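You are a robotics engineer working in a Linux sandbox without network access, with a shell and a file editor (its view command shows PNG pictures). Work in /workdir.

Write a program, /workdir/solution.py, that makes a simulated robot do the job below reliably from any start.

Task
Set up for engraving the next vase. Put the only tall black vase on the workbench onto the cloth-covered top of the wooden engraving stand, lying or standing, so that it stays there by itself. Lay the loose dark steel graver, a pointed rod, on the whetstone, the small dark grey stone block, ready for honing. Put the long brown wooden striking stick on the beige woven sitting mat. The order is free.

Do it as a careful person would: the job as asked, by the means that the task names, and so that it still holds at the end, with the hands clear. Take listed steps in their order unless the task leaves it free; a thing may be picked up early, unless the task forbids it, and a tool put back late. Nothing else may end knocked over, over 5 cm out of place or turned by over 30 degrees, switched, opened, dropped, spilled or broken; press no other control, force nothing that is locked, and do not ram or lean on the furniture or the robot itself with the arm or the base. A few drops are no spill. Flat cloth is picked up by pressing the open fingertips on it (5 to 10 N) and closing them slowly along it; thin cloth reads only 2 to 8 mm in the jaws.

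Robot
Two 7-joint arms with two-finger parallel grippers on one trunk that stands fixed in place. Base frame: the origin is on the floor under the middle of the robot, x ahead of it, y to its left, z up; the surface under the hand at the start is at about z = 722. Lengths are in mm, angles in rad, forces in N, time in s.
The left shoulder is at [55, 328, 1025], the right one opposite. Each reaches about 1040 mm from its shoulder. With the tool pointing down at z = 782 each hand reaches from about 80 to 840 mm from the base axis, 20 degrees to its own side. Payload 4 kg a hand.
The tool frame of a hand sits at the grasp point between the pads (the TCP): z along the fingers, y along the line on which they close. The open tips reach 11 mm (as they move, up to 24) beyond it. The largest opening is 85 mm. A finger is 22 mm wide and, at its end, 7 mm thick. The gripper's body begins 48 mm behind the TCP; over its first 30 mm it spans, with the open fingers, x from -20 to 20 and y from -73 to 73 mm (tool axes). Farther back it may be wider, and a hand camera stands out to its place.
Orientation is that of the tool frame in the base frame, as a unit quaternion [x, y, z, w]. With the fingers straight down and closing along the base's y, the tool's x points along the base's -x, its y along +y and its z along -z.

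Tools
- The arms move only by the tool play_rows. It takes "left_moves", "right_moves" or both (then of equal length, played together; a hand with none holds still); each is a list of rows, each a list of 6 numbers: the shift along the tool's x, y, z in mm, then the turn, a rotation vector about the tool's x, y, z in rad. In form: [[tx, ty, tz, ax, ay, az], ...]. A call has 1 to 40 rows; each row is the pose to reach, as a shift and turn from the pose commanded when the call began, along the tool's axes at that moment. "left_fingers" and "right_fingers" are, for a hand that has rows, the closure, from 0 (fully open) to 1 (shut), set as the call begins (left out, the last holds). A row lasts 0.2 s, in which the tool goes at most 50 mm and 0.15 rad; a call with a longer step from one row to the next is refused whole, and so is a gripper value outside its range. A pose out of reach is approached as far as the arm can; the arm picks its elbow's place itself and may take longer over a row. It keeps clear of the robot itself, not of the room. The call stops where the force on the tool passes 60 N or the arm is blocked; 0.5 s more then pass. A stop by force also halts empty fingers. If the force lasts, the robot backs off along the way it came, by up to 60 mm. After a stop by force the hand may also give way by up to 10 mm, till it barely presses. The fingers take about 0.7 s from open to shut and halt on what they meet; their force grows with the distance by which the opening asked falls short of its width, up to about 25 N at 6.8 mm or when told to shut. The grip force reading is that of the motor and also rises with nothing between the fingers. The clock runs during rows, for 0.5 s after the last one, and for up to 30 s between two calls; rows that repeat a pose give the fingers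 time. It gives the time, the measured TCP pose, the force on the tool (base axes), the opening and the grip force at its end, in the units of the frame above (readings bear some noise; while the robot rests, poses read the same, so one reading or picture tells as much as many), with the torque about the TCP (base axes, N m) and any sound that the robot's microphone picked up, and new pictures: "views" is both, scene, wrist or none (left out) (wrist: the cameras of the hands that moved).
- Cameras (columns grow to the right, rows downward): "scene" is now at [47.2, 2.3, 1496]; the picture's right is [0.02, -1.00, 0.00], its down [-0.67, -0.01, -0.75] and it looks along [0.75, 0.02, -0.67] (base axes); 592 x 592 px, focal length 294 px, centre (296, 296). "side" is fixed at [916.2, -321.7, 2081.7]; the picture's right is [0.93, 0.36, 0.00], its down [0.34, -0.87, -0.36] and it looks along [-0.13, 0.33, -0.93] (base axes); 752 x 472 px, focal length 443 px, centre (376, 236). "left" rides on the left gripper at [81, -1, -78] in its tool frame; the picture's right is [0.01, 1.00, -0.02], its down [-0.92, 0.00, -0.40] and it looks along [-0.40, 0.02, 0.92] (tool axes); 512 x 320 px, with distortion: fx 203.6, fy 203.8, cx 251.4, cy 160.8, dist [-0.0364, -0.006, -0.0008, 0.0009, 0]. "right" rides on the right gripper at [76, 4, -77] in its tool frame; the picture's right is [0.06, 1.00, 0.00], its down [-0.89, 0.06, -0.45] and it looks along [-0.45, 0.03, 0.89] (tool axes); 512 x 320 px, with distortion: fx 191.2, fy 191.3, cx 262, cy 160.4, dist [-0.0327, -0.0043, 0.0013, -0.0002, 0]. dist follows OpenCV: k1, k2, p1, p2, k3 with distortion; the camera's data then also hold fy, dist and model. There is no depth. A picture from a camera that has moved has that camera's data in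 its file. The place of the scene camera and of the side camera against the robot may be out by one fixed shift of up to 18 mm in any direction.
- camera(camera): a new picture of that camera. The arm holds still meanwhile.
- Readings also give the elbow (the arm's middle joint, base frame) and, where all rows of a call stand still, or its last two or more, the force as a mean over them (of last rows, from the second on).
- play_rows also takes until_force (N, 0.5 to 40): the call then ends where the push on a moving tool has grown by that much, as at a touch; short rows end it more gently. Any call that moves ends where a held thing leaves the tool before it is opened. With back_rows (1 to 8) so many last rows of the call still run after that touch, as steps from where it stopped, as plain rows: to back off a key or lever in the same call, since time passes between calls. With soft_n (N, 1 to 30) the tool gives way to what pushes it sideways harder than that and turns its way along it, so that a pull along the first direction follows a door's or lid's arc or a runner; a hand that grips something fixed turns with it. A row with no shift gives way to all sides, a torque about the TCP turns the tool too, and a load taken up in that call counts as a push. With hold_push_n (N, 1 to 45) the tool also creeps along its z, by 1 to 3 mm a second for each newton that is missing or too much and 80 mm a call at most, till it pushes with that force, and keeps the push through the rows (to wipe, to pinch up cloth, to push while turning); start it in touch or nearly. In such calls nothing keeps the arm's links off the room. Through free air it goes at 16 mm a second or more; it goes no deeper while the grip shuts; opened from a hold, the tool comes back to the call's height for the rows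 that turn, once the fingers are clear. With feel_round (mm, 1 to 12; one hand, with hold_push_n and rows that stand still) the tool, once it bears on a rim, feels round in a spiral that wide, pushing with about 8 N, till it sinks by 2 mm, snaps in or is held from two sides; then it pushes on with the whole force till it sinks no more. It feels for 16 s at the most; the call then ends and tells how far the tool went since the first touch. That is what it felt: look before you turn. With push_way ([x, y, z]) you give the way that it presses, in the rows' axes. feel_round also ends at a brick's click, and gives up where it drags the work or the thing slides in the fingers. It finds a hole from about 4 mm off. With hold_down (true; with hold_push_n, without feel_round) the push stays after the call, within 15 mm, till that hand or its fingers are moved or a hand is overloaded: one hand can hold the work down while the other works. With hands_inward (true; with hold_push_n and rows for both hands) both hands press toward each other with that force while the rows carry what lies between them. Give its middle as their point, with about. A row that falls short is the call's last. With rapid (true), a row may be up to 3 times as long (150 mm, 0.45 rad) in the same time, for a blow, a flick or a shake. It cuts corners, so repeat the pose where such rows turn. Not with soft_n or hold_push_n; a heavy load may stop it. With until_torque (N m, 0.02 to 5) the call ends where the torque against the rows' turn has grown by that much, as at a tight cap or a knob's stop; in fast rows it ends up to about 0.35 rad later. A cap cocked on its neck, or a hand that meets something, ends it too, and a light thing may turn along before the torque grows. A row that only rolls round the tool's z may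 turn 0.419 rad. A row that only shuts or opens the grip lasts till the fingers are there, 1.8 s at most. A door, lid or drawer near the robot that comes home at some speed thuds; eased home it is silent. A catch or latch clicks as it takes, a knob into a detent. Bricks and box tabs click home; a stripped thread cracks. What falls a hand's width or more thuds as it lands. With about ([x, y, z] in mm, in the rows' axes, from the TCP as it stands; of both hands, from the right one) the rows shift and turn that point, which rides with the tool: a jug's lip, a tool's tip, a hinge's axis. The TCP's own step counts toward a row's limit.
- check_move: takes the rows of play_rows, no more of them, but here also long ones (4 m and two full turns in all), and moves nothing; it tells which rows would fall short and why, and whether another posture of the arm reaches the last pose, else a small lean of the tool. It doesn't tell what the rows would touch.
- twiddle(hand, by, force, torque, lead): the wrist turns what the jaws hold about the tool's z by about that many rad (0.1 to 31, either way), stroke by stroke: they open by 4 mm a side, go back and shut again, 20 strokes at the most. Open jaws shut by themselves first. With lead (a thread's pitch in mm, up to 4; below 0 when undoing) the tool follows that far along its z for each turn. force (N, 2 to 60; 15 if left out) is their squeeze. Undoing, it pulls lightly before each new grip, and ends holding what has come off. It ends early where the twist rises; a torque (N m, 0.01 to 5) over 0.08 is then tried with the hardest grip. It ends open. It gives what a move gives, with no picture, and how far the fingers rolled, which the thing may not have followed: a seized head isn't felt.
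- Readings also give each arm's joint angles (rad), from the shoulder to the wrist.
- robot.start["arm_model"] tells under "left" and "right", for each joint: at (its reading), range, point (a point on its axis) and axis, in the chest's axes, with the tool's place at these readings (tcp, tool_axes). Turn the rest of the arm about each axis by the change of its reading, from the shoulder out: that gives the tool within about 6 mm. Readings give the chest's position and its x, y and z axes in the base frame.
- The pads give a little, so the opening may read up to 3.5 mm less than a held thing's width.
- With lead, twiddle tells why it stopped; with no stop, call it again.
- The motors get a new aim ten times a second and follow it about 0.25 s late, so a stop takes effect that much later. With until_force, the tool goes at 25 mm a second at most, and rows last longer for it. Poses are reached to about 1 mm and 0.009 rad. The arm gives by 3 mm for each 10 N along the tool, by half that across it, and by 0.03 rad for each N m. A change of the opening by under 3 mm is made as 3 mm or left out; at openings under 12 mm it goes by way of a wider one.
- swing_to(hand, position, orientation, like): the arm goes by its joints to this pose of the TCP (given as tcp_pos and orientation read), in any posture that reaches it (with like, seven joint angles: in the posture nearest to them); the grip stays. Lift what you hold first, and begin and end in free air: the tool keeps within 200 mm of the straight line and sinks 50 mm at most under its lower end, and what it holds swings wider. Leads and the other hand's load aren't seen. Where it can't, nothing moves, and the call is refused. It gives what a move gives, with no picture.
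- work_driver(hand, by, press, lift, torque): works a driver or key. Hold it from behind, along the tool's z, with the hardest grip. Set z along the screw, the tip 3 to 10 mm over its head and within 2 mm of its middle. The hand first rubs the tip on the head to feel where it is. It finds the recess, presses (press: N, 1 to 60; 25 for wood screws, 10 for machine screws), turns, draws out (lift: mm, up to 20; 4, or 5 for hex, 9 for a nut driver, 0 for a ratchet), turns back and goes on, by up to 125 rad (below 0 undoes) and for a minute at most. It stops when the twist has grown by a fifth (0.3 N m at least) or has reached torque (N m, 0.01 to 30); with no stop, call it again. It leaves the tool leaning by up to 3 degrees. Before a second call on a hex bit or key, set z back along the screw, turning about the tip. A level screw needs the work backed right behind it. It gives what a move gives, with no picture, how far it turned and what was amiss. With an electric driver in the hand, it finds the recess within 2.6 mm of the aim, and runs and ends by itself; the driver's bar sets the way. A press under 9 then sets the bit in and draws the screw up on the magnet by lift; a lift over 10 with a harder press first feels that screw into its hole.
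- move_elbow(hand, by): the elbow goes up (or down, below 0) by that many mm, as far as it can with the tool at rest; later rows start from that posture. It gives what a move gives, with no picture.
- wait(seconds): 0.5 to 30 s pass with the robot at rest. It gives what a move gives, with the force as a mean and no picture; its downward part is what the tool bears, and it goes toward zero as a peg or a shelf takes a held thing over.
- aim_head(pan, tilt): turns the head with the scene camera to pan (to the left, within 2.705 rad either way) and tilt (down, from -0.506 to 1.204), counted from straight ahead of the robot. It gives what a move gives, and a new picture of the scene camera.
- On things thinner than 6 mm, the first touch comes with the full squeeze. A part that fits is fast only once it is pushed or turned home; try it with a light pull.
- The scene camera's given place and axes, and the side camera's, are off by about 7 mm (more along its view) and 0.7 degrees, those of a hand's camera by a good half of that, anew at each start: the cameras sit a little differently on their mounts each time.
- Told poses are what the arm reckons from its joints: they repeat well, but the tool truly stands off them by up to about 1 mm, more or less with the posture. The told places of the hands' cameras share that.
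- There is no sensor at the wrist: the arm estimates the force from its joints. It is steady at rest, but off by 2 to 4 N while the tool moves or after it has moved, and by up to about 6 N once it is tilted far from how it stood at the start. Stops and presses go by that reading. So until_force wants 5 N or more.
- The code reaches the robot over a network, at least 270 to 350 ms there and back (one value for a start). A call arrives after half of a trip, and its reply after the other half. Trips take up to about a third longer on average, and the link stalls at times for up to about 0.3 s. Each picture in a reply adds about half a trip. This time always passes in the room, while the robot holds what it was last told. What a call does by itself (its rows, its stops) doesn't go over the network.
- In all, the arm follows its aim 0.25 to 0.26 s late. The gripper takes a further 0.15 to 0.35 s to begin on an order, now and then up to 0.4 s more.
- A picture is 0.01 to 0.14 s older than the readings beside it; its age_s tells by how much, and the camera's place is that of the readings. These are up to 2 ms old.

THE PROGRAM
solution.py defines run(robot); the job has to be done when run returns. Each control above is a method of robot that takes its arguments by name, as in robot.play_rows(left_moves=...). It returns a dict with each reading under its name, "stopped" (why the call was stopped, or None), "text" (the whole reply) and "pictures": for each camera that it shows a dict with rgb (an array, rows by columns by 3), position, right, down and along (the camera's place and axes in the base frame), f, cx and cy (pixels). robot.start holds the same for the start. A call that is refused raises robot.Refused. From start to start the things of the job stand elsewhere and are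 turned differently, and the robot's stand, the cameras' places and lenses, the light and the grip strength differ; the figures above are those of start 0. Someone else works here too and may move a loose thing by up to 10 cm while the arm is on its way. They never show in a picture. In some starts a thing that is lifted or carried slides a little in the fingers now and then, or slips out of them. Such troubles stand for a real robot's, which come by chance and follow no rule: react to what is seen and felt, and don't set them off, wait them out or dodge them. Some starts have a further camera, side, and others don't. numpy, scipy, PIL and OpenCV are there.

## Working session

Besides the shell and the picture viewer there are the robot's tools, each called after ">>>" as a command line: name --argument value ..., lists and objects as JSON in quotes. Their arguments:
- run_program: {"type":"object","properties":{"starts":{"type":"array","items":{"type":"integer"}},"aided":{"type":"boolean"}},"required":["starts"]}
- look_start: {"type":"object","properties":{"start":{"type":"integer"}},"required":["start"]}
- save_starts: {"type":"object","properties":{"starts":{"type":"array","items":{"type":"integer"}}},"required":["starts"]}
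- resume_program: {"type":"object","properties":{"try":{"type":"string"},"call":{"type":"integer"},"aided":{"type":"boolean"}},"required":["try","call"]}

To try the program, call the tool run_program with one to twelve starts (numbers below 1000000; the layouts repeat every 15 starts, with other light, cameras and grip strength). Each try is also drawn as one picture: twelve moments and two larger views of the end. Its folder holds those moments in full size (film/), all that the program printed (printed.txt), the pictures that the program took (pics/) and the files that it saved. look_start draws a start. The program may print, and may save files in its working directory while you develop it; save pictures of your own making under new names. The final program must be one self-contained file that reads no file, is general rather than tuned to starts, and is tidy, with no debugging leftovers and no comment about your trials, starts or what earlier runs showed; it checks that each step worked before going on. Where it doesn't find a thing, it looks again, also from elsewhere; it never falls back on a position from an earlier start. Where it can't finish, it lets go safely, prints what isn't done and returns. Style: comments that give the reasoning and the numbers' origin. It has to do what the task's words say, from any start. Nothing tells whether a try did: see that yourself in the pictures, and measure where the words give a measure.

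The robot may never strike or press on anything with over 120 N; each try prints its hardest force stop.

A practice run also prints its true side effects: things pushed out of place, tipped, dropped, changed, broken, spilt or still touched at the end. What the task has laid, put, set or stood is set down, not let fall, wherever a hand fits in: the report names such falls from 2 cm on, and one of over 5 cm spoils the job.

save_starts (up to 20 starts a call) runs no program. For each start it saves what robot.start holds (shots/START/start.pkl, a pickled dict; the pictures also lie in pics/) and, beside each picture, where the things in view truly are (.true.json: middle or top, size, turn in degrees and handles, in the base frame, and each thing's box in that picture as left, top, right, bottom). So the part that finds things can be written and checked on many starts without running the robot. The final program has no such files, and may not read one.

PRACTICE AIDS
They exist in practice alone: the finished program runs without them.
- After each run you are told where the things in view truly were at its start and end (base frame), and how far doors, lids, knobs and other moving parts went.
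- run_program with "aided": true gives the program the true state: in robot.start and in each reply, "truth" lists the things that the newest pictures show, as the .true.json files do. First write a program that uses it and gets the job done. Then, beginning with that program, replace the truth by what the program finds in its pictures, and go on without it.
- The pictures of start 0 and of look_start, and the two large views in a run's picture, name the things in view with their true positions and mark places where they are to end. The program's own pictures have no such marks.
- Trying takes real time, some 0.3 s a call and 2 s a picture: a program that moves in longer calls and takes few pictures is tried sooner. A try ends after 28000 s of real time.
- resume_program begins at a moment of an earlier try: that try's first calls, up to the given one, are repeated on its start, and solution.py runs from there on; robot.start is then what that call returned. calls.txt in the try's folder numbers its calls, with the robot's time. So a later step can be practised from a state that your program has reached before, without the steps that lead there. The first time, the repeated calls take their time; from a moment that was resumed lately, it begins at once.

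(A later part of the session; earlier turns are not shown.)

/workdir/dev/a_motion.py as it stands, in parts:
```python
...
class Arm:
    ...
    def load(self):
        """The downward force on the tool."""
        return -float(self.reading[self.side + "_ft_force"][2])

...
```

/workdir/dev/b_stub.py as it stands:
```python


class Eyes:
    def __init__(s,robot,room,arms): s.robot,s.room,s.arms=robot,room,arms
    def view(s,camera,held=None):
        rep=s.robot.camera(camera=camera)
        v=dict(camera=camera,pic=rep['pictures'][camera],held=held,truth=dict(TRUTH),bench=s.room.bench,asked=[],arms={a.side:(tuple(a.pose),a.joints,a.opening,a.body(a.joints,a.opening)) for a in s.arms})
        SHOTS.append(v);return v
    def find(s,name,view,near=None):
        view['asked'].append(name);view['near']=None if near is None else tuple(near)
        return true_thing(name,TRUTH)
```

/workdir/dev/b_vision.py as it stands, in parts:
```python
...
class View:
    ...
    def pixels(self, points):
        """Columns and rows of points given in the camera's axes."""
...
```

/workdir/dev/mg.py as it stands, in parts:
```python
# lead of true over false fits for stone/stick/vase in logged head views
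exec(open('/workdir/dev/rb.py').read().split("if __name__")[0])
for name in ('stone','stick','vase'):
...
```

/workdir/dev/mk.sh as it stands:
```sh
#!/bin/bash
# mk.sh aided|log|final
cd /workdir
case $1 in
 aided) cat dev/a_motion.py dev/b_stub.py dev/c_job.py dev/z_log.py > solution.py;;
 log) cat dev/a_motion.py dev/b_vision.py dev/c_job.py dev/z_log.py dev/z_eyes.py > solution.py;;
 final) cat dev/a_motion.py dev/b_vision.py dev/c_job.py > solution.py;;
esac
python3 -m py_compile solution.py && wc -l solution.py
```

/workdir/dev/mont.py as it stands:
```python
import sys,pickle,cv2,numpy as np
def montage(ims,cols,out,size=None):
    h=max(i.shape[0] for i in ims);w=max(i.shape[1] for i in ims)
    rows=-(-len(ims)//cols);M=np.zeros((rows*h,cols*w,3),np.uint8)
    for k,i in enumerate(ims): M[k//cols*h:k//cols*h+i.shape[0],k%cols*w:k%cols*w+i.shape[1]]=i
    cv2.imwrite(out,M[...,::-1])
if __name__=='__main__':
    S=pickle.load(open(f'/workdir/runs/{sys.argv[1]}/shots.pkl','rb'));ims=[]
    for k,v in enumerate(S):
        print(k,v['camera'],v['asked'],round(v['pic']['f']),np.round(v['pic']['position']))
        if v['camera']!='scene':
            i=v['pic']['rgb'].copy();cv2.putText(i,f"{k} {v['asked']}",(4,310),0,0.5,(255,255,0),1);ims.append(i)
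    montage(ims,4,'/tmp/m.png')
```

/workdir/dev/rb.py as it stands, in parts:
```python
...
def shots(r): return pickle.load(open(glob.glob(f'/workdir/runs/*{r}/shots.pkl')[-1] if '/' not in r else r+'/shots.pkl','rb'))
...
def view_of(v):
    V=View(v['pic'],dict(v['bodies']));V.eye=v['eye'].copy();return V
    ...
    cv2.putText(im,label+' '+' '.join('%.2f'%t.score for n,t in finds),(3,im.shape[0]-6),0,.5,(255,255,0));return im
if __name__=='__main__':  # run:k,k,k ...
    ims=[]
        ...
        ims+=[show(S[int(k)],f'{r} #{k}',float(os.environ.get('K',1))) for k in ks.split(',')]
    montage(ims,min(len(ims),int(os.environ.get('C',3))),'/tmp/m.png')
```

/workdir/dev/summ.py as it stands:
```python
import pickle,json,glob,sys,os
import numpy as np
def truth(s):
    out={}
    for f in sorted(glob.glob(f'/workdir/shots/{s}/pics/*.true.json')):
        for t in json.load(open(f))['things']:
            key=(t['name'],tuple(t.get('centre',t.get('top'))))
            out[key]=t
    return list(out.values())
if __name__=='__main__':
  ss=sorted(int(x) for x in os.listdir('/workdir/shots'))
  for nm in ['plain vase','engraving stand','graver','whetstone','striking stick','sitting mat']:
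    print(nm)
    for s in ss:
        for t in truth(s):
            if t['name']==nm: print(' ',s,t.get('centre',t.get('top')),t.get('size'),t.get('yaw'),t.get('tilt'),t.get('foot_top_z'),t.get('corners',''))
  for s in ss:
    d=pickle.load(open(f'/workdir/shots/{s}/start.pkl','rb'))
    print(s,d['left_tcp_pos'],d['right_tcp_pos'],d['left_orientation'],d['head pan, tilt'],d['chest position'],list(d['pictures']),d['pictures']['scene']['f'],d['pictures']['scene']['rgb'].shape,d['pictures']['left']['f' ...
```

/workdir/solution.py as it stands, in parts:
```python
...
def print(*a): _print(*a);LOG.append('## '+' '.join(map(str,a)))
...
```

>>> run_program --starts '[300,301,302,303,305,307,308,309,310,312,313,314]'

```text
start 300: the program ran to its end; ended at 533 s after 227 calls; force stops 0; side effects: none; picture: runs/020_start300/film.png
truly, at the start (base frame, mm): plain vase middle [804.0, -320.0, 925.0], turned -57.0 degrees; engraving stand top [958.0, 222.0, 1060.0], turned -91.0 degrees; graver middle [397.0, 79.0, 728.0], turned -30.0 degrees; whetstone middle [632.0, -315.0, 732.0], turned -45.0 degrees; striking stick middle [1013.0, -28.0, 740.0], turned 148.0 degrees; sitting mat middle [604.0, 154.0, 724.0], its own corners [[487.0, 434.0, 724.0], [466.0, -121.0, 724.0], [727.0, -103.0, 724.0], [740.0, 409.0, 724.0]], 100% lying open; earphone case lid middle [528.0, -356.0, 741.0], turned to 27.9 degrees (shut 0.0, open 100.0); earphone case middle [519.0, -328.0, 735.0], turned -163.0 degrees
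truly, at the end (base frame, mm): plain vase middle [873.0, 273.0, 1257.0], turned -4.0 degrees; engraving stand top [958.0, 222.0, 1060.0], turned -91.0 degrees; graver middle [637.0, -323.0, 745.0], turned -47.0 degrees; whetstone middle [631.0, -315.0, 732.0], turned -45.0 degrees; striking stick middle [585.0, 156.0, 742.0], turned -91.0 degrees; sitting mat middle [604.0, 154.0, 724.0], its own corners [[487.0, 434.0, 724.0], [466.0, -121.0, 724.0], [727.0, -103.0, 724.0], [740.0, 409.0, 724.0]], 100% lying open
truly, parts that move: earphone case lid turns from 0 (shut) to 100 (open) degrees: 27.9 at the start, -0 to 27.9 on the way, 27.9 at the end; earphone case lid turns from 0 (shut) to 100 (open) degrees: -0 at the start, -0 to -0 on the way, -0 at the end; earphone case lid turns from 0 (shut) to 100 (open) degrees: 27.9 at the start, 27.9 to 27.9 on the way, 27.9 at the end; dividers leg turns from 2 (shut) to 80 (open) degrees: 52 at the start, 52 to 52 on the way, 52 at the end; earphone case ring turns from 0 (shut) to 75 (open) degrees: -0.1 at the start, -0.1 to -0.1 on the way, -0.1 at the end
Vase, stick and graver are in their places.
cpu 21

start 301: the program ran to its end; ended at 524 s after 223 calls; force stops 0; side effects: none; picture: runs/020_start301/film.png
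truly, at the start (base frame, mm): plain vase middle [827.0, -388.0, 931.0], turned -59.0 degrees; engraving stand top [996.0, 149.0, 1066.0], turned -93.0 degrees; graver middle [506.0, -191.0, 734.0], turned -7.0 degrees; whetstone middle [690.0, -398.0, 739.0], turned 77.0 degrees; striking stick middle [964.0, -125.0, 743.0], turned 131.0 degrees; sitting mat middle [641.0, 92.0, 730.0], its own corners [[532.0, 375.0, 730.0], [495.0, -179.0, 730.0], [757.0, -169.0, 730.0], [784.0, 342.0, 730.0]], 100% lying open; earphone case middle [542.0, -388.0, 741.0], turned -165.0 degrees; earphone case lid middle [550.0, -416.0, 747.0], turned to 27.9 degrees (shut 0.0, open 100.0); earphone case lid middle [643.0, -249.0, 741.0], turned to -0.0 degrees (shut 0.0, open 100.0); earphone case middle [626.0, -228.0, 740.0], turned -143.0 degrees; mobile phone middle [636.0, -521.0, 758.0], turned -18.0 degrees
truly, at the end (base frame, mm): plain vase middle [902.0, 203.0, 1262.0], turned 17.0 degrees; engraving stand top [996.0, 149.0, 1066.0], turned -93.0 degrees; graver middle [691.0, -386.0, 752.0], turned 77.0 degrees; whetstone middle [690.0, -398.0, 739.0], turned 77.0 degrees; striking stick middle [622.0, 78.0, 745.0], turned -93.0 degrees; sitting mat middle [641.0, 91.0, 730.0], its own corners [[532.0, 374.0, 730.0], [495.0, -180.0, 730.0], [757.0, -169.0, 730.0], [784.0, 342.0, 730.0]], 100% lying open
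truly, parts that move: earphone case lid turns from 0 (shut) to 100 (open) degrees: 27.9 at the start, 27.9 to 27.9 on the way, 27.9 at the end; earphone case lid turns from 0 (shut) to 100 (open) degrees: -0 at the start, -0 to -0 on the way, -0 at the end; earphone case lid turns from 0 (shut) to 100 (open) degrees: 27.9 at the start, -0 to 27.9 on the way, 27.9 at the end; dividers leg turns from 2 (shut) to 80 (open) degrees: 52 at the start, 52 to 52 on the way, 52 at the end; earphone case ring turns from 0 (shut) to 75 (open) degrees: -0.2 at the start, -0.2 to -0.2 on the way, -0.2 at the end; earphone case ring turns from 0 (shut) to 75 (open) degrees: -0.1 at the start, -0.1 to -0.1 on the way, -0.1 at the end; earphone case ring turns from 0 (shut) to 75 (open) degrees: -0.2 at the start, -0.2 to -0.1 on the way, -0.2 at the end
Setback: the stick is no longer where it was.
Vase, stick and graver are in their places.
cpu 22

start 302: the program ran to its end; ended at 505 s after 214 calls; force stops 0; side effects: none; picture: runs/020_start302/film.png
truly, at the start (base frame, mm): plain vase middle [790.0, -289.0, 916.0], turned -57.0 degrees; engraving stand top [944.0, 253.0, 1051.0], turned -91.0 degrees; graver middle [284.0, 23.0, 719.0], turned 100.0 degrees; whetstone middle [431.0, -316.0, 724.0], turned -87.0 degrees; striking stick middle [1032.0, -83.0, 730.0], turned 154.0 degrees; sitting mat middle [590.0, 185.0, 715.0], its own corners [[474.0, 465.0, 715.0], [452.0, -90.0, 715.0], [714.0, -72.0, 715.0], [727.0, 440.0, 715.0]], 100% lying open; earphone case lid middle [513.0, -323.0, 730.0], turned to 28.0 degrees (shut 0.0, open 100.0); earphone case middle [505.0, -298.0, 725.0], turned -163.0 degrees
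truly, at the end (base frame, mm): plain vase middle [862.0, 306.0, 1248.0], turned -2.0 degrees; engraving stand top [944.0, 253.0, 1051.0], turned -91.0 degrees; graver middle [428.0, -304.0, 737.0], turned 91.0 degrees; whetstone middle [431.0, -316.0, 724.0], turned -87.0 degrees; striking stick middle [570.0, 180.0, 732.0], turned -89.0 degrees; sitting mat middle [590.0, 186.0, 715.0], its own corners [[474.0, 465.0, 715.0], [452.0, -88.0, 715.0], [713.0, -72.0, 715.0], [727.0, 440.0, 715.0]], 100% lying open
truly, parts that move: earphone case lid turns from 0 (shut) to 100 (open) degrees: 28 at the start, -0 to 28 on the way, 28 at the end; earphone case lid turns from 0 (shut) to 100 (open) degrees: 28 at the start, 28 to 28 on the way, 28 at the end; earphone case lid turns from 0 (shut) to 100 (open) degrees: -0 at the start, -0 to -0 on the way, -0 at the end; dividers leg turns from 2 (shut) to 80 (open) degrees: 52 at the start, 52 to 52 on the way, 52 at the end; earphone case ring turns from 0 (shut) to 75 (open) degrees: -0 at the start, -0 to -0 on the way, -0 at the end; earphone case ring turns from 0 (shut) to 75 (open) degrees: -0 at the start, -0 to -0 on the way, -0 at the end; earphone case ring turns from 0 (shut) to 75 (open) degrees: -0 at the start, -0 to -0 on the way, -0 at the end
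Vase, stick and graver are in their places.
cpu 21

start 303: the program ran to its end; ended at 472 s after 201 calls; force stops 0; side effects: none; picture: runs/020_start303/film.png
truly, at the start (base frame, mm): plain vase middle [823.0, -329.0, 930.0], turned -57.0 degrees; engraving stand top [975.0, 212.0, 1065.0], turned -91.0 degrees; graver middle [374.0, 58.0, 733.0], turned -133.0 degrees; whetstone middle [665.0, -273.0, 738.0], turned -147.0 degrees; striking stick middle [1010.0, -87.0, 744.0], turned -128.0 degrees; sitting mat middle [622.0, 144.0, 729.0], its own corners [[504.0, 424.0, 729.0], [484.0, -131.0, 729.0], [746.0, -113.0, 729.0], [758.0, 399.0, 729.0]], 100% lying open; earphone case lid middle [546.0, -365.0, 745.0], turned to 28.0 degrees (shut 0.0, open 100.0); earphone case middle [538.0, -339.0, 739.0], turned -163.0 degrees
truly, at the end (base frame, mm): plain vase middle [867.0, 267.0, 1260.0], turned 16.0 degrees; engraving stand top [975.0, 212.0, 1065.0], turned -91.0 degrees; graver middle [658.0, -277.0, 751.0], turned -148.0 degrees; whetstone middle [665.0, -273.0, 738.0], turned -148.0 degrees; striking stick middle [612.0, 145.0, 747.0], turned -98.0 degrees; sitting mat middle [622.0, 145.0, 729.0], its own corners [[504.0, 423.0, 729.0], [484.0, -130.0, 729.0], [745.0, -113.0, 729.0], [758.0, 399.0, 729.0]], 100% lying open
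truly, parts that move: earphone case lid turns from 0 (shut) to 100 (open) degrees: 28 at the start, -0 to 28 on the way, 28 at the end; earphone case lid turns from 0 (shut) to 100 (open) degrees: 28 at the start, 28 to 28 on the way, 28 at the end; earphone case lid turns from 0 (shut) to 100 (open) degrees: -0 at the start, -0 to -0 on the way, -0 at the end; dividers leg turns from 2 (shut) to 80 (open) degrees: 52 at the start, 52 to 52 on the way, 52 at the end; earphone case ring turns from 0 (shut) to 75 (open) degrees: -0 at the start, -0 to -0 on the way, -0 at the end; earphone case ring turns from 0 (shut) to 75 (open) degrees: -0 at the start, -0 to -0 on the way, -0 at the end; earphone case ring turns from 0 (shut) to 75 (open) degrees: -0 at the start, -0 to -0 on the way, -0 at the end
Vase, stick and graver are in their places.
cpu 16

start 305: the program ran to its end; ended at 412 s after 171 calls; force stops 0; side effects: none; picture: runs/020_start305/film.png
truly, at the start (base frame, mm): plain vase middle [825.0, -655.0, 926.0], turned -58.0 degrees; engraving stand top [989.0, -117.0, 1061.0], turned -92.0 degrees; graver middle [467.0, -517.0, 729.0], turned -91.0 degrees; whetstone middle [706.0, -617.0, 733.0], turned -85.0 degrees; striking stick middle [1023.0, -443.0, 740.0], turned -21.0 degrees; sitting mat middle [634.0, -177.0, 725.0], its own corners [[523.0, 105.0, 725.0], [491.0, -450.0, 725.0], [753.0, -437.0, 725.0], [776.0, 75.0, 725.0]], 100% lying open
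truly, at the end (base frame, mm): plain vase middle [879.0, -67.0, 1255.0], turned -12.0 degrees; engraving stand top [989.0, -117.0, 1061.0], turned -92.0 degrees; graver middle [707.0, -628.0, 745.0], turned -85.0 degrees; whetstone middle [706.0, -616.0, 733.0], turned -85.0 degrees; striking stick middle [591.0, -185.0, 742.0], turned -93.0 degrees; sitting mat middle [634.0, -177.0, 725.0], its own corners [[523.0, 104.0, 725.0], [491.0, -450.0, 725.0], [753.0, -437.0, 725.0], [775.0, 75.0, 725.0]], 100% lying open
truly, parts that move: earphone case lid turns from 0 (shut) to 100 (open) degrees: 27.9 at the start, 27.9 to 27.9 on the way, 27.9 at the end; earphone case lid turns from 0 (shut) to 100 (open) degrees: -0 at the start, -0 to -0 on the way, -0 at the end; earphone case lid turns from 0 (shut) to 100 (open) degrees: -0 at the start, -0 to 27.9 on the way, 27.9 at the end; dividers leg turns from 2 (shut) to 80 (open) degrees: 52 at the start, 52 to 52 on the way, 52 at the end; earphone case ring turns from 0 (shut) to 75 (open) degrees: -0.2 at the start, -0.2 to -0.2 on the way, -0.2 at the end; earphone case ring turns from 0 (shut) to 75 (open) degrees: -0.2 at the start, -0.2 to -0.2 on the way, -0.2 at the end; earphone case ring turns from 0 (shut) to 75 (open) degrees: -0.1 at the start, -0.1 to -0.1 on the way, -0.1 at the end
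Vase, stick and graver are in their places.
cpu 19

start 307: the program ran to its end; ended at 465 s after 201 calls; force stops 0; side effects: none; picture: runs/020_start307/film.png
truly, at the start (base frame, mm): plain vase middle [900.0, -226.0, 930.0], turned -50.0 degrees; engraving stand top [986.0, 331.0, 1065.0], turned -84.0 degrees; graver middle [386.0, 61.0, 732.0], turned -126.0 degrees; whetstone middle [707.0, -248.0, 737.0], turned 6.0 degrees; striking stick middle [977.0, -16.0, 744.0], turned 42.0 degrees; sitting mat middle [643.0, 220.0, 729.0], its own corners [[493.0, 483.0, 729.0], [540.0, -70.0, 729.0], [797.0, -20.0, 729.0], [747.0, 490.0, 729.0]], 100% lying open
truly, at the end (base frame, mm): plain vase middle [884.0, 369.0, 1261.0], turned 3.0 degrees; engraving stand top [986.0, 331.0, 1065.0], turned -84.0 degrees; graver middle [698.0, -248.0, 751.0], turned -175.0 degrees; whetstone middle [707.0, -247.0, 737.0], turned 5.0 degrees; striking stick middle [618.0, 228.0, 746.0], turned 95.0 degrees; sitting mat middle [643.0, 220.0, 729.0], its own corners [[493.0, 483.0, 729.0], [540.0, -70.0, 729.0], [797.0, -20.0, 729.0], [747.0, 490.0, 729.0]], 100% lying open
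truly, parts that move: earphone case lid turns from 0 (shut) to 100 (open) degrees: -0 at the start, -0 to 28 on the way, 28 at the end; earphone case lid turns from 0 (shut) to 100 (open) degrees: -0 at the start, -0 to -0 on the way, -0 at the end; earphone case lid turns from 0 (shut) to 100 (open) degrees: 28 at the start, 28 to 28 on the way, 28 at the end; dividers leg turns from 2 (shut) to 80 (open) degrees: 52 at the start, 52 to 52 on the way, 52 at the end; earphone case ring turns from 0 (shut) to 75 (open) degrees: -0 at the start, -0 to -0 on the way, -0 at the end
Vase, stick and graver are in their places.
cpu 17

start 308: the program ran to its end; ended at 479 s after 200 calls; force stops 0; side effects: none; picture: runs/020_start308/film.png
truly, at the start (base frame, mm): plain vase middle [833.0, -167.0, 924.0], turned -56.0 degrees; engraving stand top [979.0, 376.0, 1059.0], turned -90.0 degrees; graver middle [252.0, -101.0, 727.0], turned -90.0 degrees; whetstone middle [673.0, -108.0, 732.0], turned 155.0 degrees; striking stick middle [1019.0, 108.0, 737.0], turned 156.0 degrees; sitting mat middle [626.0, 303.0, 723.0], its own corners [[505.0, 581.0, 723.0], [492.0, 26.0, 723.0], [753.0, 48.0, 723.0], [758.0, 560.0, 723.0]], 100% lying open
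truly, at the end (base frame, mm): plain vase middle [883.0, 429.0, 1257.0], turned -44.0 degrees; engraving stand top [979.0, 376.0, 1059.0], turned -90.0 degrees; graver middle [683.0, -113.0, 745.0], turned -25.0 degrees; whetstone middle [675.0, -109.0, 732.0], turned 155.0 degrees; striking stick middle [600.0, 300.0, 739.0], turned -83.0 degrees; sitting mat middle [626.0, 303.0, 723.0], its own corners [[505.0, 581.0, 723.0], [492.0, 26.0, 723.0], [753.0, 48.0, 723.0], [758.0, 560.0, 723.0]], 100% lying open
truly, parts that move: earphone case lid turns from 0 (shut) to 100 (open) degrees: -0 at the start, -0 to 28 on the way, 28 at the end; dividers leg turns from 2 (shut) to 80 (open) degrees: 52 at the start, 52 to 52 on the way, 52 at the end; earphone case lid turns from 0 (shut) to 100 (open) degrees: 28 at the start, 28 to 28 on the way, 28 at the end; earphone case lid turns from 0 (shut) to 100 (open) degrees: -0 at the start, -0 to -0 on the way, -0 at the end; earphone case ring turns from 0 (shut) to 75 (open) degrees: -0 at the start, -0 to -0 on the way, -0 at the end; earphone case ring turns from 0 (shut) to 75 (open) degrees: -0 at the start, -0 to -0 on the way, -0 at the end; earphone case ring turns from 0 (shut) to 75 (open) degrees: -0 at the start, -0 to -0 on the way, -0 at the end
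Vase, stick and graver are in their places.
cpu 20

start 309: the program ran to its end; ended at 491 s after 209 calls; force stops 0; side effects: none; picture: runs/020_start309/film.png
truly, at the start (base frame, mm): plain vase middle [862.0, -47.0, 932.0], turned -49.0 degrees; engraving stand top [938.0, 511.0, 1067.0], turned -83.0 degrees; graver middle [397.0, -6.0, 734.0], turned -107.0 degrees; whetstone middle [724.0, -71.0, 739.0], turned 109.0 degrees; striking stick middle [1030.0, 284.0, 745.0], turned -22.0 degrees; sitting mat middle [597.0, 394.0, 731.0], its own corners [[442.0, 654.0, 731.0], [499.0, 102.0, 731.0], [755.0, 156.0, 731.0], [696.0, 665.0, 731.0]], 100% lying open; felt pad middle [499.0, -511.0, 740.0]
truly, at the end (base frame, mm): plain vase middle [822.0, 540.0, 1261.0], turned -38.0 degrees; engraving stand top [938.0, 511.0, 1067.0], turned -83.0 degrees; graver middle [727.0, -81.0, 753.0], turned -72.0 degrees; whetstone middle [724.0, -71.0, 739.0], turned 109.0 degrees; striking stick middle [579.0, 385.0, 747.0], turned -83.0 degrees; sitting mat middle [597.0, 394.0, 731.0], its own corners [[442.0, 654.0, 731.0], [499.0, 102.0, 731.0], [755.0, 156.0, 731.0], [696.0, 665.0, 731.0]], 100% lying open
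truly, parts that move: earphone case lid turns from 0 (shut) to 100 (open) degrees: -0 at the start, -0 to 28 on the way, 28 at the end; dividers leg turns from 2 (shut) to 80 (open) degrees: 52 at the start, 52 to 52 on the way, 52 at the end; earphone case lid turns from 0 (shut) to 100 (open) degrees: 28 at the start, 28 to 28 on the way, 28 at the end; earphone case lid turns from 0 (shut) to 100 (open) degrees: -0 at the start, -0 to -0 on the way, -0 at the end; earphone case ring turns from 0 (shut) to 75 (open) degrees: -0 at the start, -0 to -0 on the way, -0 at the end; earphone case ring turns from 0 (shut) to 75 (open) degrees: -0 at the start, -0 to -0 on the way, -0 at the end; earphone case ring turns from 0 (shut) to 75 (open) degrees: -0 at the start, -0 to -0 on the way, -0 at the end
Vase, stick and graver are in their places.
cpu 21

start 310: the program ran to its end; ended at 506 s after 215 calls; force stops 0; side effects: none; picture: runs/020_start310/film.png
truly, at the start (base frame, mm): plain vase middle [852.0, -170.0, 917.0], turned -51.0 degrees; engraving stand top [944.0, 385.0, 1052.0], turned -85.0 degrees; graver middle [331.0, 58.0, 720.0], turned 178.0 degrees; whetstone middle [681.0, -140.0, 724.0], turned 118.0 degrees; striking stick middle [1037.0, 116.0, 730.0], turned -138.0 degrees; sitting mat middle [600.0, 279.0, 716.0], its own corners [[453.0, 544.0, 716.0], [494.0, -10.0, 716.0], [751.0, 36.0, 716.0], [708.0, 547.0, 716.0]], 100% lying open
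truly, at the end (base frame, mm): plain vase middle [859.0, 428.0, 1249.0], turned -19.0 degrees; engraving stand top [944.0, 385.0, 1052.0], turned -85.0 degrees; graver middle [675.0, -130.0, 736.0], turned 117.0 degrees; whetstone middle [681.0, -140.0, 724.0], turned 117.0 degrees; striking stick middle [578.0, 272.0, 732.0], turned -83.0 degrees; sitting mat middle [600.0, 279.0, 716.0], its own corners [[453.0, 544.0, 716.0], [494.0, -10.0, 716.0], [751.0, 36.0, 716.0], [708.0, 547.0, 716.0]], 100% lying open
truly, parts that move: earphone case lid turns from 0 (shut) to 100 (open) degrees: -0 at the start, -0 to 28 on the way, 28 at the end; dividers leg turns from 2 (shut) to 80 (open) degrees: 52 at the start, 52 to 52 on the way, 52 at the end; earphone case lid turns from 0 (shut) to 100 (open) degrees: 28 at the start, 28 to 28 on the way, 28 at the end; earphone case lid turns from 0 (shut) to 100 (open) degrees: -0 at the start, -0 to -0 on the way, -0 at the end; earphone case ring turns from 0 (shut) to 75 (open) degrees: -0 at the start, -0 to -0 on the way, -0 at the end
Vase, stick and graver are in their places.
cpu 19

start 312: the program ran to its end; ended at 403 s after 165 calls; force stops 0; side effects: none; picture: runs/020_start312/film.png
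truly, at the start (base frame, mm): plain vase middle [793.0, -652.0, 916.0], turned -60.0 degrees; engraving stand top [974.0, -119.0, 1051.0], turned -94.0 degrees; graver middle [308.0, -272.0, 718.0], turned 153.0 degrees; whetstone middle [428.0, -575.0, 723.0], turned 61.0 degrees; striking stick middle [1028.0, -405.0, 728.0], turned 50.0 degrees; sitting mat middle [617.0, -169.0, 715.0], its own corners [[514.0, 116.0, 715.0], [465.0, -437.0, 715.0], [727.0, -432.0, 715.0], [766.0, 79.0, 715.0]], 100% lying open
truly, at the end (base frame, mm): plain vase middle [887.0, -66.0, 1247.0], turned -39.0 degrees; engraving stand top [974.0, -119.0, 1051.0], turned -94.0 degrees; graver middle [422.0, -585.0, 735.0], turned -118.0 degrees; whetstone middle [428.0, -575.0, 723.0], turned 61.0 degrees; striking stick middle [592.0, -175.0, 730.0], turned -94.0 degrees; sitting mat middle [617.0, -169.0, 715.0], its own corners [[514.0, 116.0, 715.0], [465.0, -436.0, 715.0], [727.0, -432.0, 715.0], [766.0, 79.0, 715.0]], 100% lying open
truly, parts that move: earphone case lid turns from 0 (shut) to 100 (open) degrees: 28 at the start, 28 to 28 on the way, 28 at the end; earphone case lid turns from 0 (shut) to 100 (open) degrees: -0 at the start, -0 to -0 on the way, -0 at the end; earphone case lid turns from 0 (shut) to 100 (open) degrees: 28 at the start, -0 to 28 on the way, 28 at the end; dividers leg turns from 2 (shut) to 80 (open) degrees: 52 at the start, 52 to 52 on the way, 52 at the end; earphone case ring turns from 0 (shut) to 75 (open) degrees: -0 at the start, -0 to -0 on the way, -0 at the end; earphone case ring turns from 0 (shut) to 75 (open) degrees: -0 at the start, -0 to -0 on the way, -0 at the end; earphone case ring turns from 0 (shut) to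 75 (open) degrees: -0 at the start, -0 to -0 on the way, -0 at the end
Vase, stick and graver are in their places.
cpu 17

start 313: the program ran to its end; ended at 448 s after 194 calls; force stops 0; side effects: none; picture: runs/020_start313/film.png
truly, at the start (base frame, mm): plain vase middle [869.0, -178.0, 930.0], turned -50.0 degrees; engraving stand top [953.0, 379.0, 1065.0], turned -84.0 degrees; graver middle [380.0, 62.0, 732.0], turned 115.0 degrees; whetstone middle [700.0, -207.0, 736.0], turned 29.0 degrees; striking stick middle [905.0, 91.0, 744.0], turned 7.0 degrees; sitting mat middle [610.0, 267.0, 728.0], its own corners [[459.0, 530.0, 728.0], [508.0, -23.0, 728.0], [765.0, 27.0, 728.0], [713.0, 537.0, 728.0]], 100% lying open
truly, at the end (base frame, mm): plain vase middle [867.0, 421.0, 1262.0], turned -19.0 degrees; engraving stand top [953.0, 379.0, 1065.0], turned -84.0 degrees; graver middle [710.0, -202.0, 748.0], turned 28.0 degrees; whetstone middle [700.0, -207.0, 736.0], turned 30.0 degrees; striking stick middle [589.0, 264.0, 746.0], turned -83.0 degrees; sitting mat middle [610.0, 267.0, 728.0], its own corners [[459.0, 530.0, 728.0], [508.0, -23.0, 728.0], [765.0, 27.0, 728.0], [713.0, 537.0, 728.0]], 100% lying open
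truly, parts that move: earphone case lid turns from 0 (shut) to 100 (open) degrees: -0 at the start, -0 to 28 on the way, 28 at the end; dividers leg turns from 2 (shut) to 80 (open) degrees: 52 at the start, 52 to 52 on the way, 52 at the end; earphone case lid turns from 0 (shut) to 100 (open) degrees: 28 at the start, 28 to 28 on the way, 28 at the end; earphone case lid turns from 0 (shut) to 100 (open) degrees: -0 at the start, -0 to -0 on the way, -0 at the end; earphone case ring turns from 0 (shut) to 75 (open) degrees: -0 at the start, -0 to -0 on the way, -0 at the end
Vase, stick and graver are in their places.
cpu 16

start 314: the program ran to its end; ended at 530 s after 212 calls; force stops 0; side effects: none; picture: runs/020_start314/film.png
truly, at the start (base frame, mm): plain vase middle [812.0, -398.0, 929.0], turned -61.0 degrees; engraving stand top [1002.0, 132.0, 1064.0], turned -95.0 degrees; graver middle [449.0, -43.0, 732.0], turned -108.0 degrees; whetstone middle [660.0, -330.0, 736.0], turned 117.0 degrees; striking stick middle [1085.0, -165.0, 743.0], turned -76.0 degrees; sitting mat middle [644.0, 89.0, 728.0], its own corners [[547.0, 376.0, 728.0], [488.0, -177.0, 728.0], [750.0, -177.0, 728.0], [797.0, 334.0, 728.0]], 100% lying open; earphone case middle [527.0, -388.0, 738.0], turned -167.0 degrees; earphone case lid middle [533.0, -412.0, 742.0], turned to 28.0 degrees (shut 0.0, open 100.0)
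truly, at the end (base frame, mm): plain vase middle [902.0, 193.0, 1259.0], turned 17.0 degrees; engraving stand top [1002.0, 132.0, 1064.0], turned -95.0 degrees; graver middle [665.0, -339.0, 749.0], turned -63.0 degrees; whetstone middle [660.0, -330.0, 736.0], turned 117.0 degrees; striking stick middle [624.0, 94.0, 746.0], turned 85.0 degrees; sitting mat middle [644.0, 86.0, 728.0], its own corners [[546.0, 372.0, 728.0], [488.0, -178.0, 728.0], [750.0, -178.0, 728.0], [797.0, 331.0, 728.0]], 100% lying open
truly, parts that move: earphone case lid turns from 0 (shut) to 100 (open) degrees: 28 at the start, -0 to 28 on the way, 28 at the end; earphone case lid turns from 0 (shut) to 100 (open) degrees: -0 at the start, -0 to -0 on the way, -0 at the end; earphone case lid turns from 0 (shut) to 100 (open) degrees: 28 at the start, 28 to 28 on the way, 28 at the end; dividers leg turns from 2 (shut) to 80 (open) degrees: 52 at the start, 52 to 52 on the way, 52 at the end; earphone case ring turns from 0 (shut) to 75 (open) degrees: -0 at the start, -0 to -0 on the way, -0 at the end; earphone case ring turns from 0 (shut) to 75 (open) degrees: -0 at the start, -0 to -0 on the way, -0 at the end; earphone case ring turns from 0 (shut) to 75 (open) degrees: -0 at the start, -0 to -0 on the way, -0 at the end
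Vase, stick and graver are in their places.
cpu 27
```

```bash
cd /workdir; cp solution.py dev/sol_020.py; grep -B7 -A4 Setback runs/020_start301/log.txt | grep -E "see|##" | cut -c1-150; grep -E "see .* stick" runs/020_start301/log.txt | sed -n 1,8p; python3 - <<'E'
import cv2
im=cv2.imread('/workdir/runs/020_start309/film.png');print(im.shape)
E
```

```text
   see #20 right stick 150 p=[965, -125, 729] yaw=-49 k=0.98 s=0.84/0.46
   see #21 right stick 10 p=[948, -109, 729] yaw=173 k=0.96 s=0.10/0.25
## Setback: the stick is no longer where it was.
   see #18 scene stick all p=[966, -130, 729] yaw=-50 k=0.98 s=0.85/0.55
   see #19 right stick 150 p=[963, -123, 729] yaw=-49 k=0.98 s=0.86/0.46
   see #20 right stick 150 p=[965, -125, 729] yaw=-49 k=0.98 s=0.84/0.46
   see #21 right stick 10 p=[948, -109, 729] yaw=173 k=0.96 s=0.10/0.25
   see #22 scene stick all p=[1051, -133, 729] yaw=-49 k=0.98 s=0.83/0.55
   see #23 right stick 150 p=[1046, -123, 729] yaw=-48 k=0.98 s=0.86/0.46
   see #24 right stick 150 p=[1047, -125, 729] yaw=-48 k=0.98 s=0.83/0.46
   see #25 right stick 10 p=[1045, -124, 729] yaw=-48 k=0.98 s=0.83/0.25
(1000, 1280, 3)
```

View /workdir/runs/020_start309/film.png

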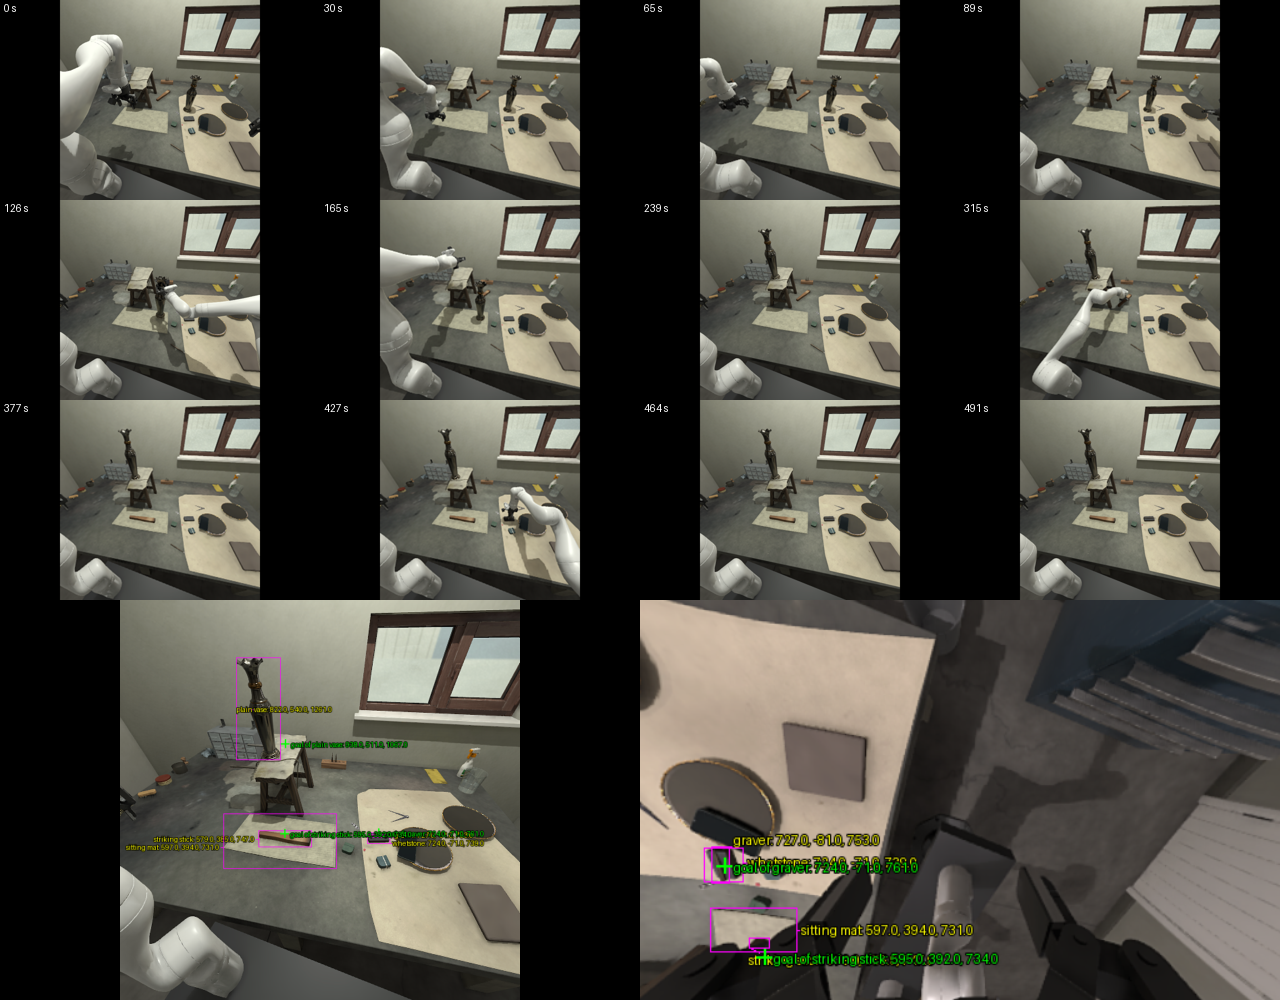

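```bash
cd /workdir && cat > /tmp/t.py <<'E'
exec(open('/workdir/dev/rb.py').read().split("if __name__")[0])
ims=[]
for r in ('020_start309','020_start305','020_start303','018_start209','018_start200','020_start300'):
    v,f=[(v,f) for v in shots(r) if v['camera']=='scene' for f in v['finds'] if f[0]=='vase'][-1]
    V=view_of(v);u,w=V.pixels((f[-1][0]-V.eye)@V.axes.T)
    im=cv2.resize(cv2.getRectSubPix(v['pic']['rgb'],(100,100),(float(u),float(w))),None,fx=4,fy=4,interpolation=cv2.INTER_CUBIC);cv2.putText(im,r,(3,14),0,.5,(255,255,0));ims.append(im)
montage(ims,3,'/tmp/m.png')
E
timeout 100 python3 /tmp/t.py; python3 -c "
import json,glob
for t in json.load(open(glob.glob('/workdir/shots/9/**/*scene*.true.json',recursive=True)[0])) if 0 else []: pass
import sys; sys.path.insert(0,'/workdir/dev')
from summ import truth
for t in truth(9):
    if 'stand' in t['name'] or 'vase' in t['name']: print(t)
"
```

```text
{'name': 'plain vase', 'centre': [862.0, -47.0, 932.0], 'size': [98.0, 96.0, 404.0], 'yaw': -49.0, 'tilt': 0, 'foot_top_z': [730.0, 1134.0], 'box': [324, 333, 376, 386]}
{'name': 'engraving stand', 'top': [938.0, 511.0, 1067.0], 'size': [150.0, 320.0], 'yaw': -83.0}
```

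View /tmp/m.png

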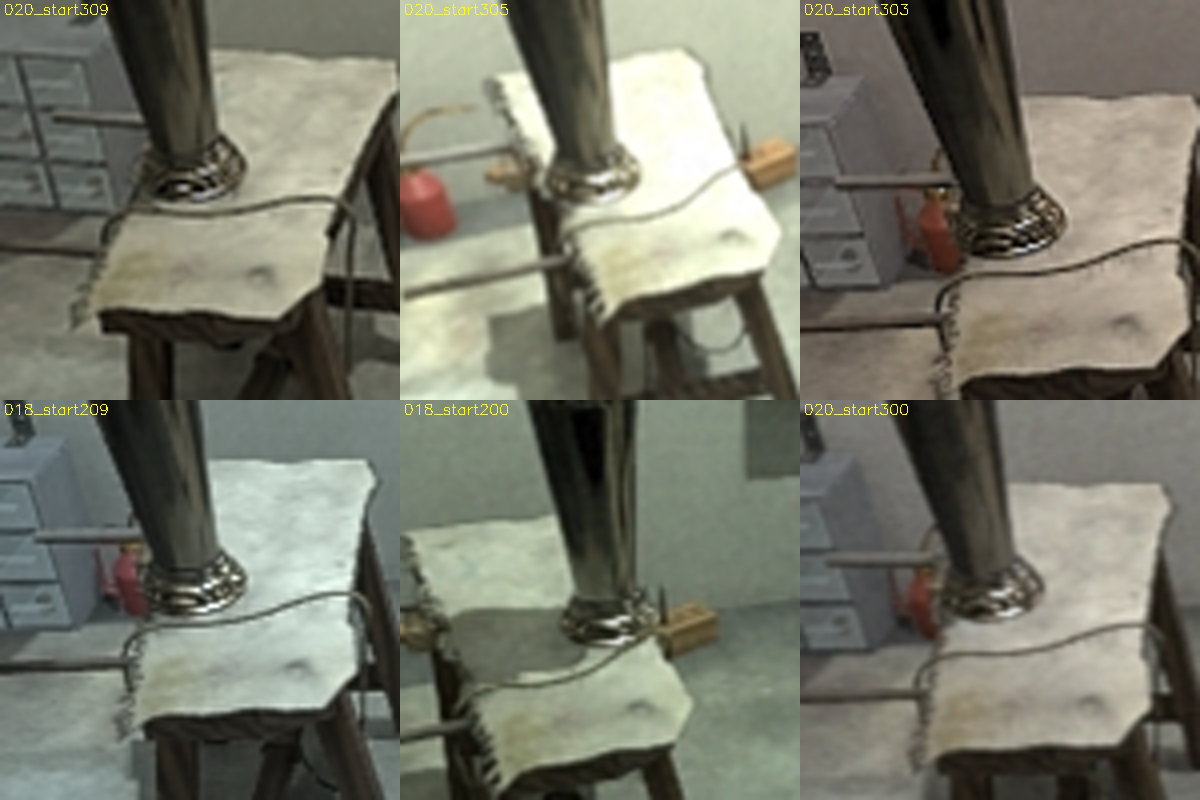

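```bash
cd /workdir && dev/mk.sh final && cp solution.py dev/sol_final1.py; grep -n -i -E "open\(|pickle|truth|print\(|\btrial|\bstart [0-9]|\bruns?\b|\btried\b|debug|TODO" solution.py
```

```text
1484 solution.py
129:# The stand's x runs uphill along the groove in its top, from the middle of the part of the top
276:        # With all joints at zero the arm points straight up and its axes run z, y, z, y, z, y, z.
458:        """Runs a control and tells why it stopped, if it did."""
646:    # They run on: cuts of 3 mm steps across the line, 19 mm beyond each end, still show a ridge.
800:            tried = poses[np.argsort(-scores)[:count], None] + moves * step
801:            tried[..., 3] = np.clip(tried[..., 3], 1 - spread, 1 + spread)
802:            scores = self.scores(tried.reshape(-1, 4), float(step)).reshape(len(tried), -1)
803:            poses, scores = tried[np.arange(len(tried)), scores.argmax(axis=1)], scores.max(axis=1)
1468:                print(f"Setback: {trouble}.")
1471:    def run(self):
1480:        print("Not done: " + "; ".join(undone) + "." if undone else "Vase, stick and graver are in their places.")
1483:def run(robot):
1484:    Job(robot).run()
```

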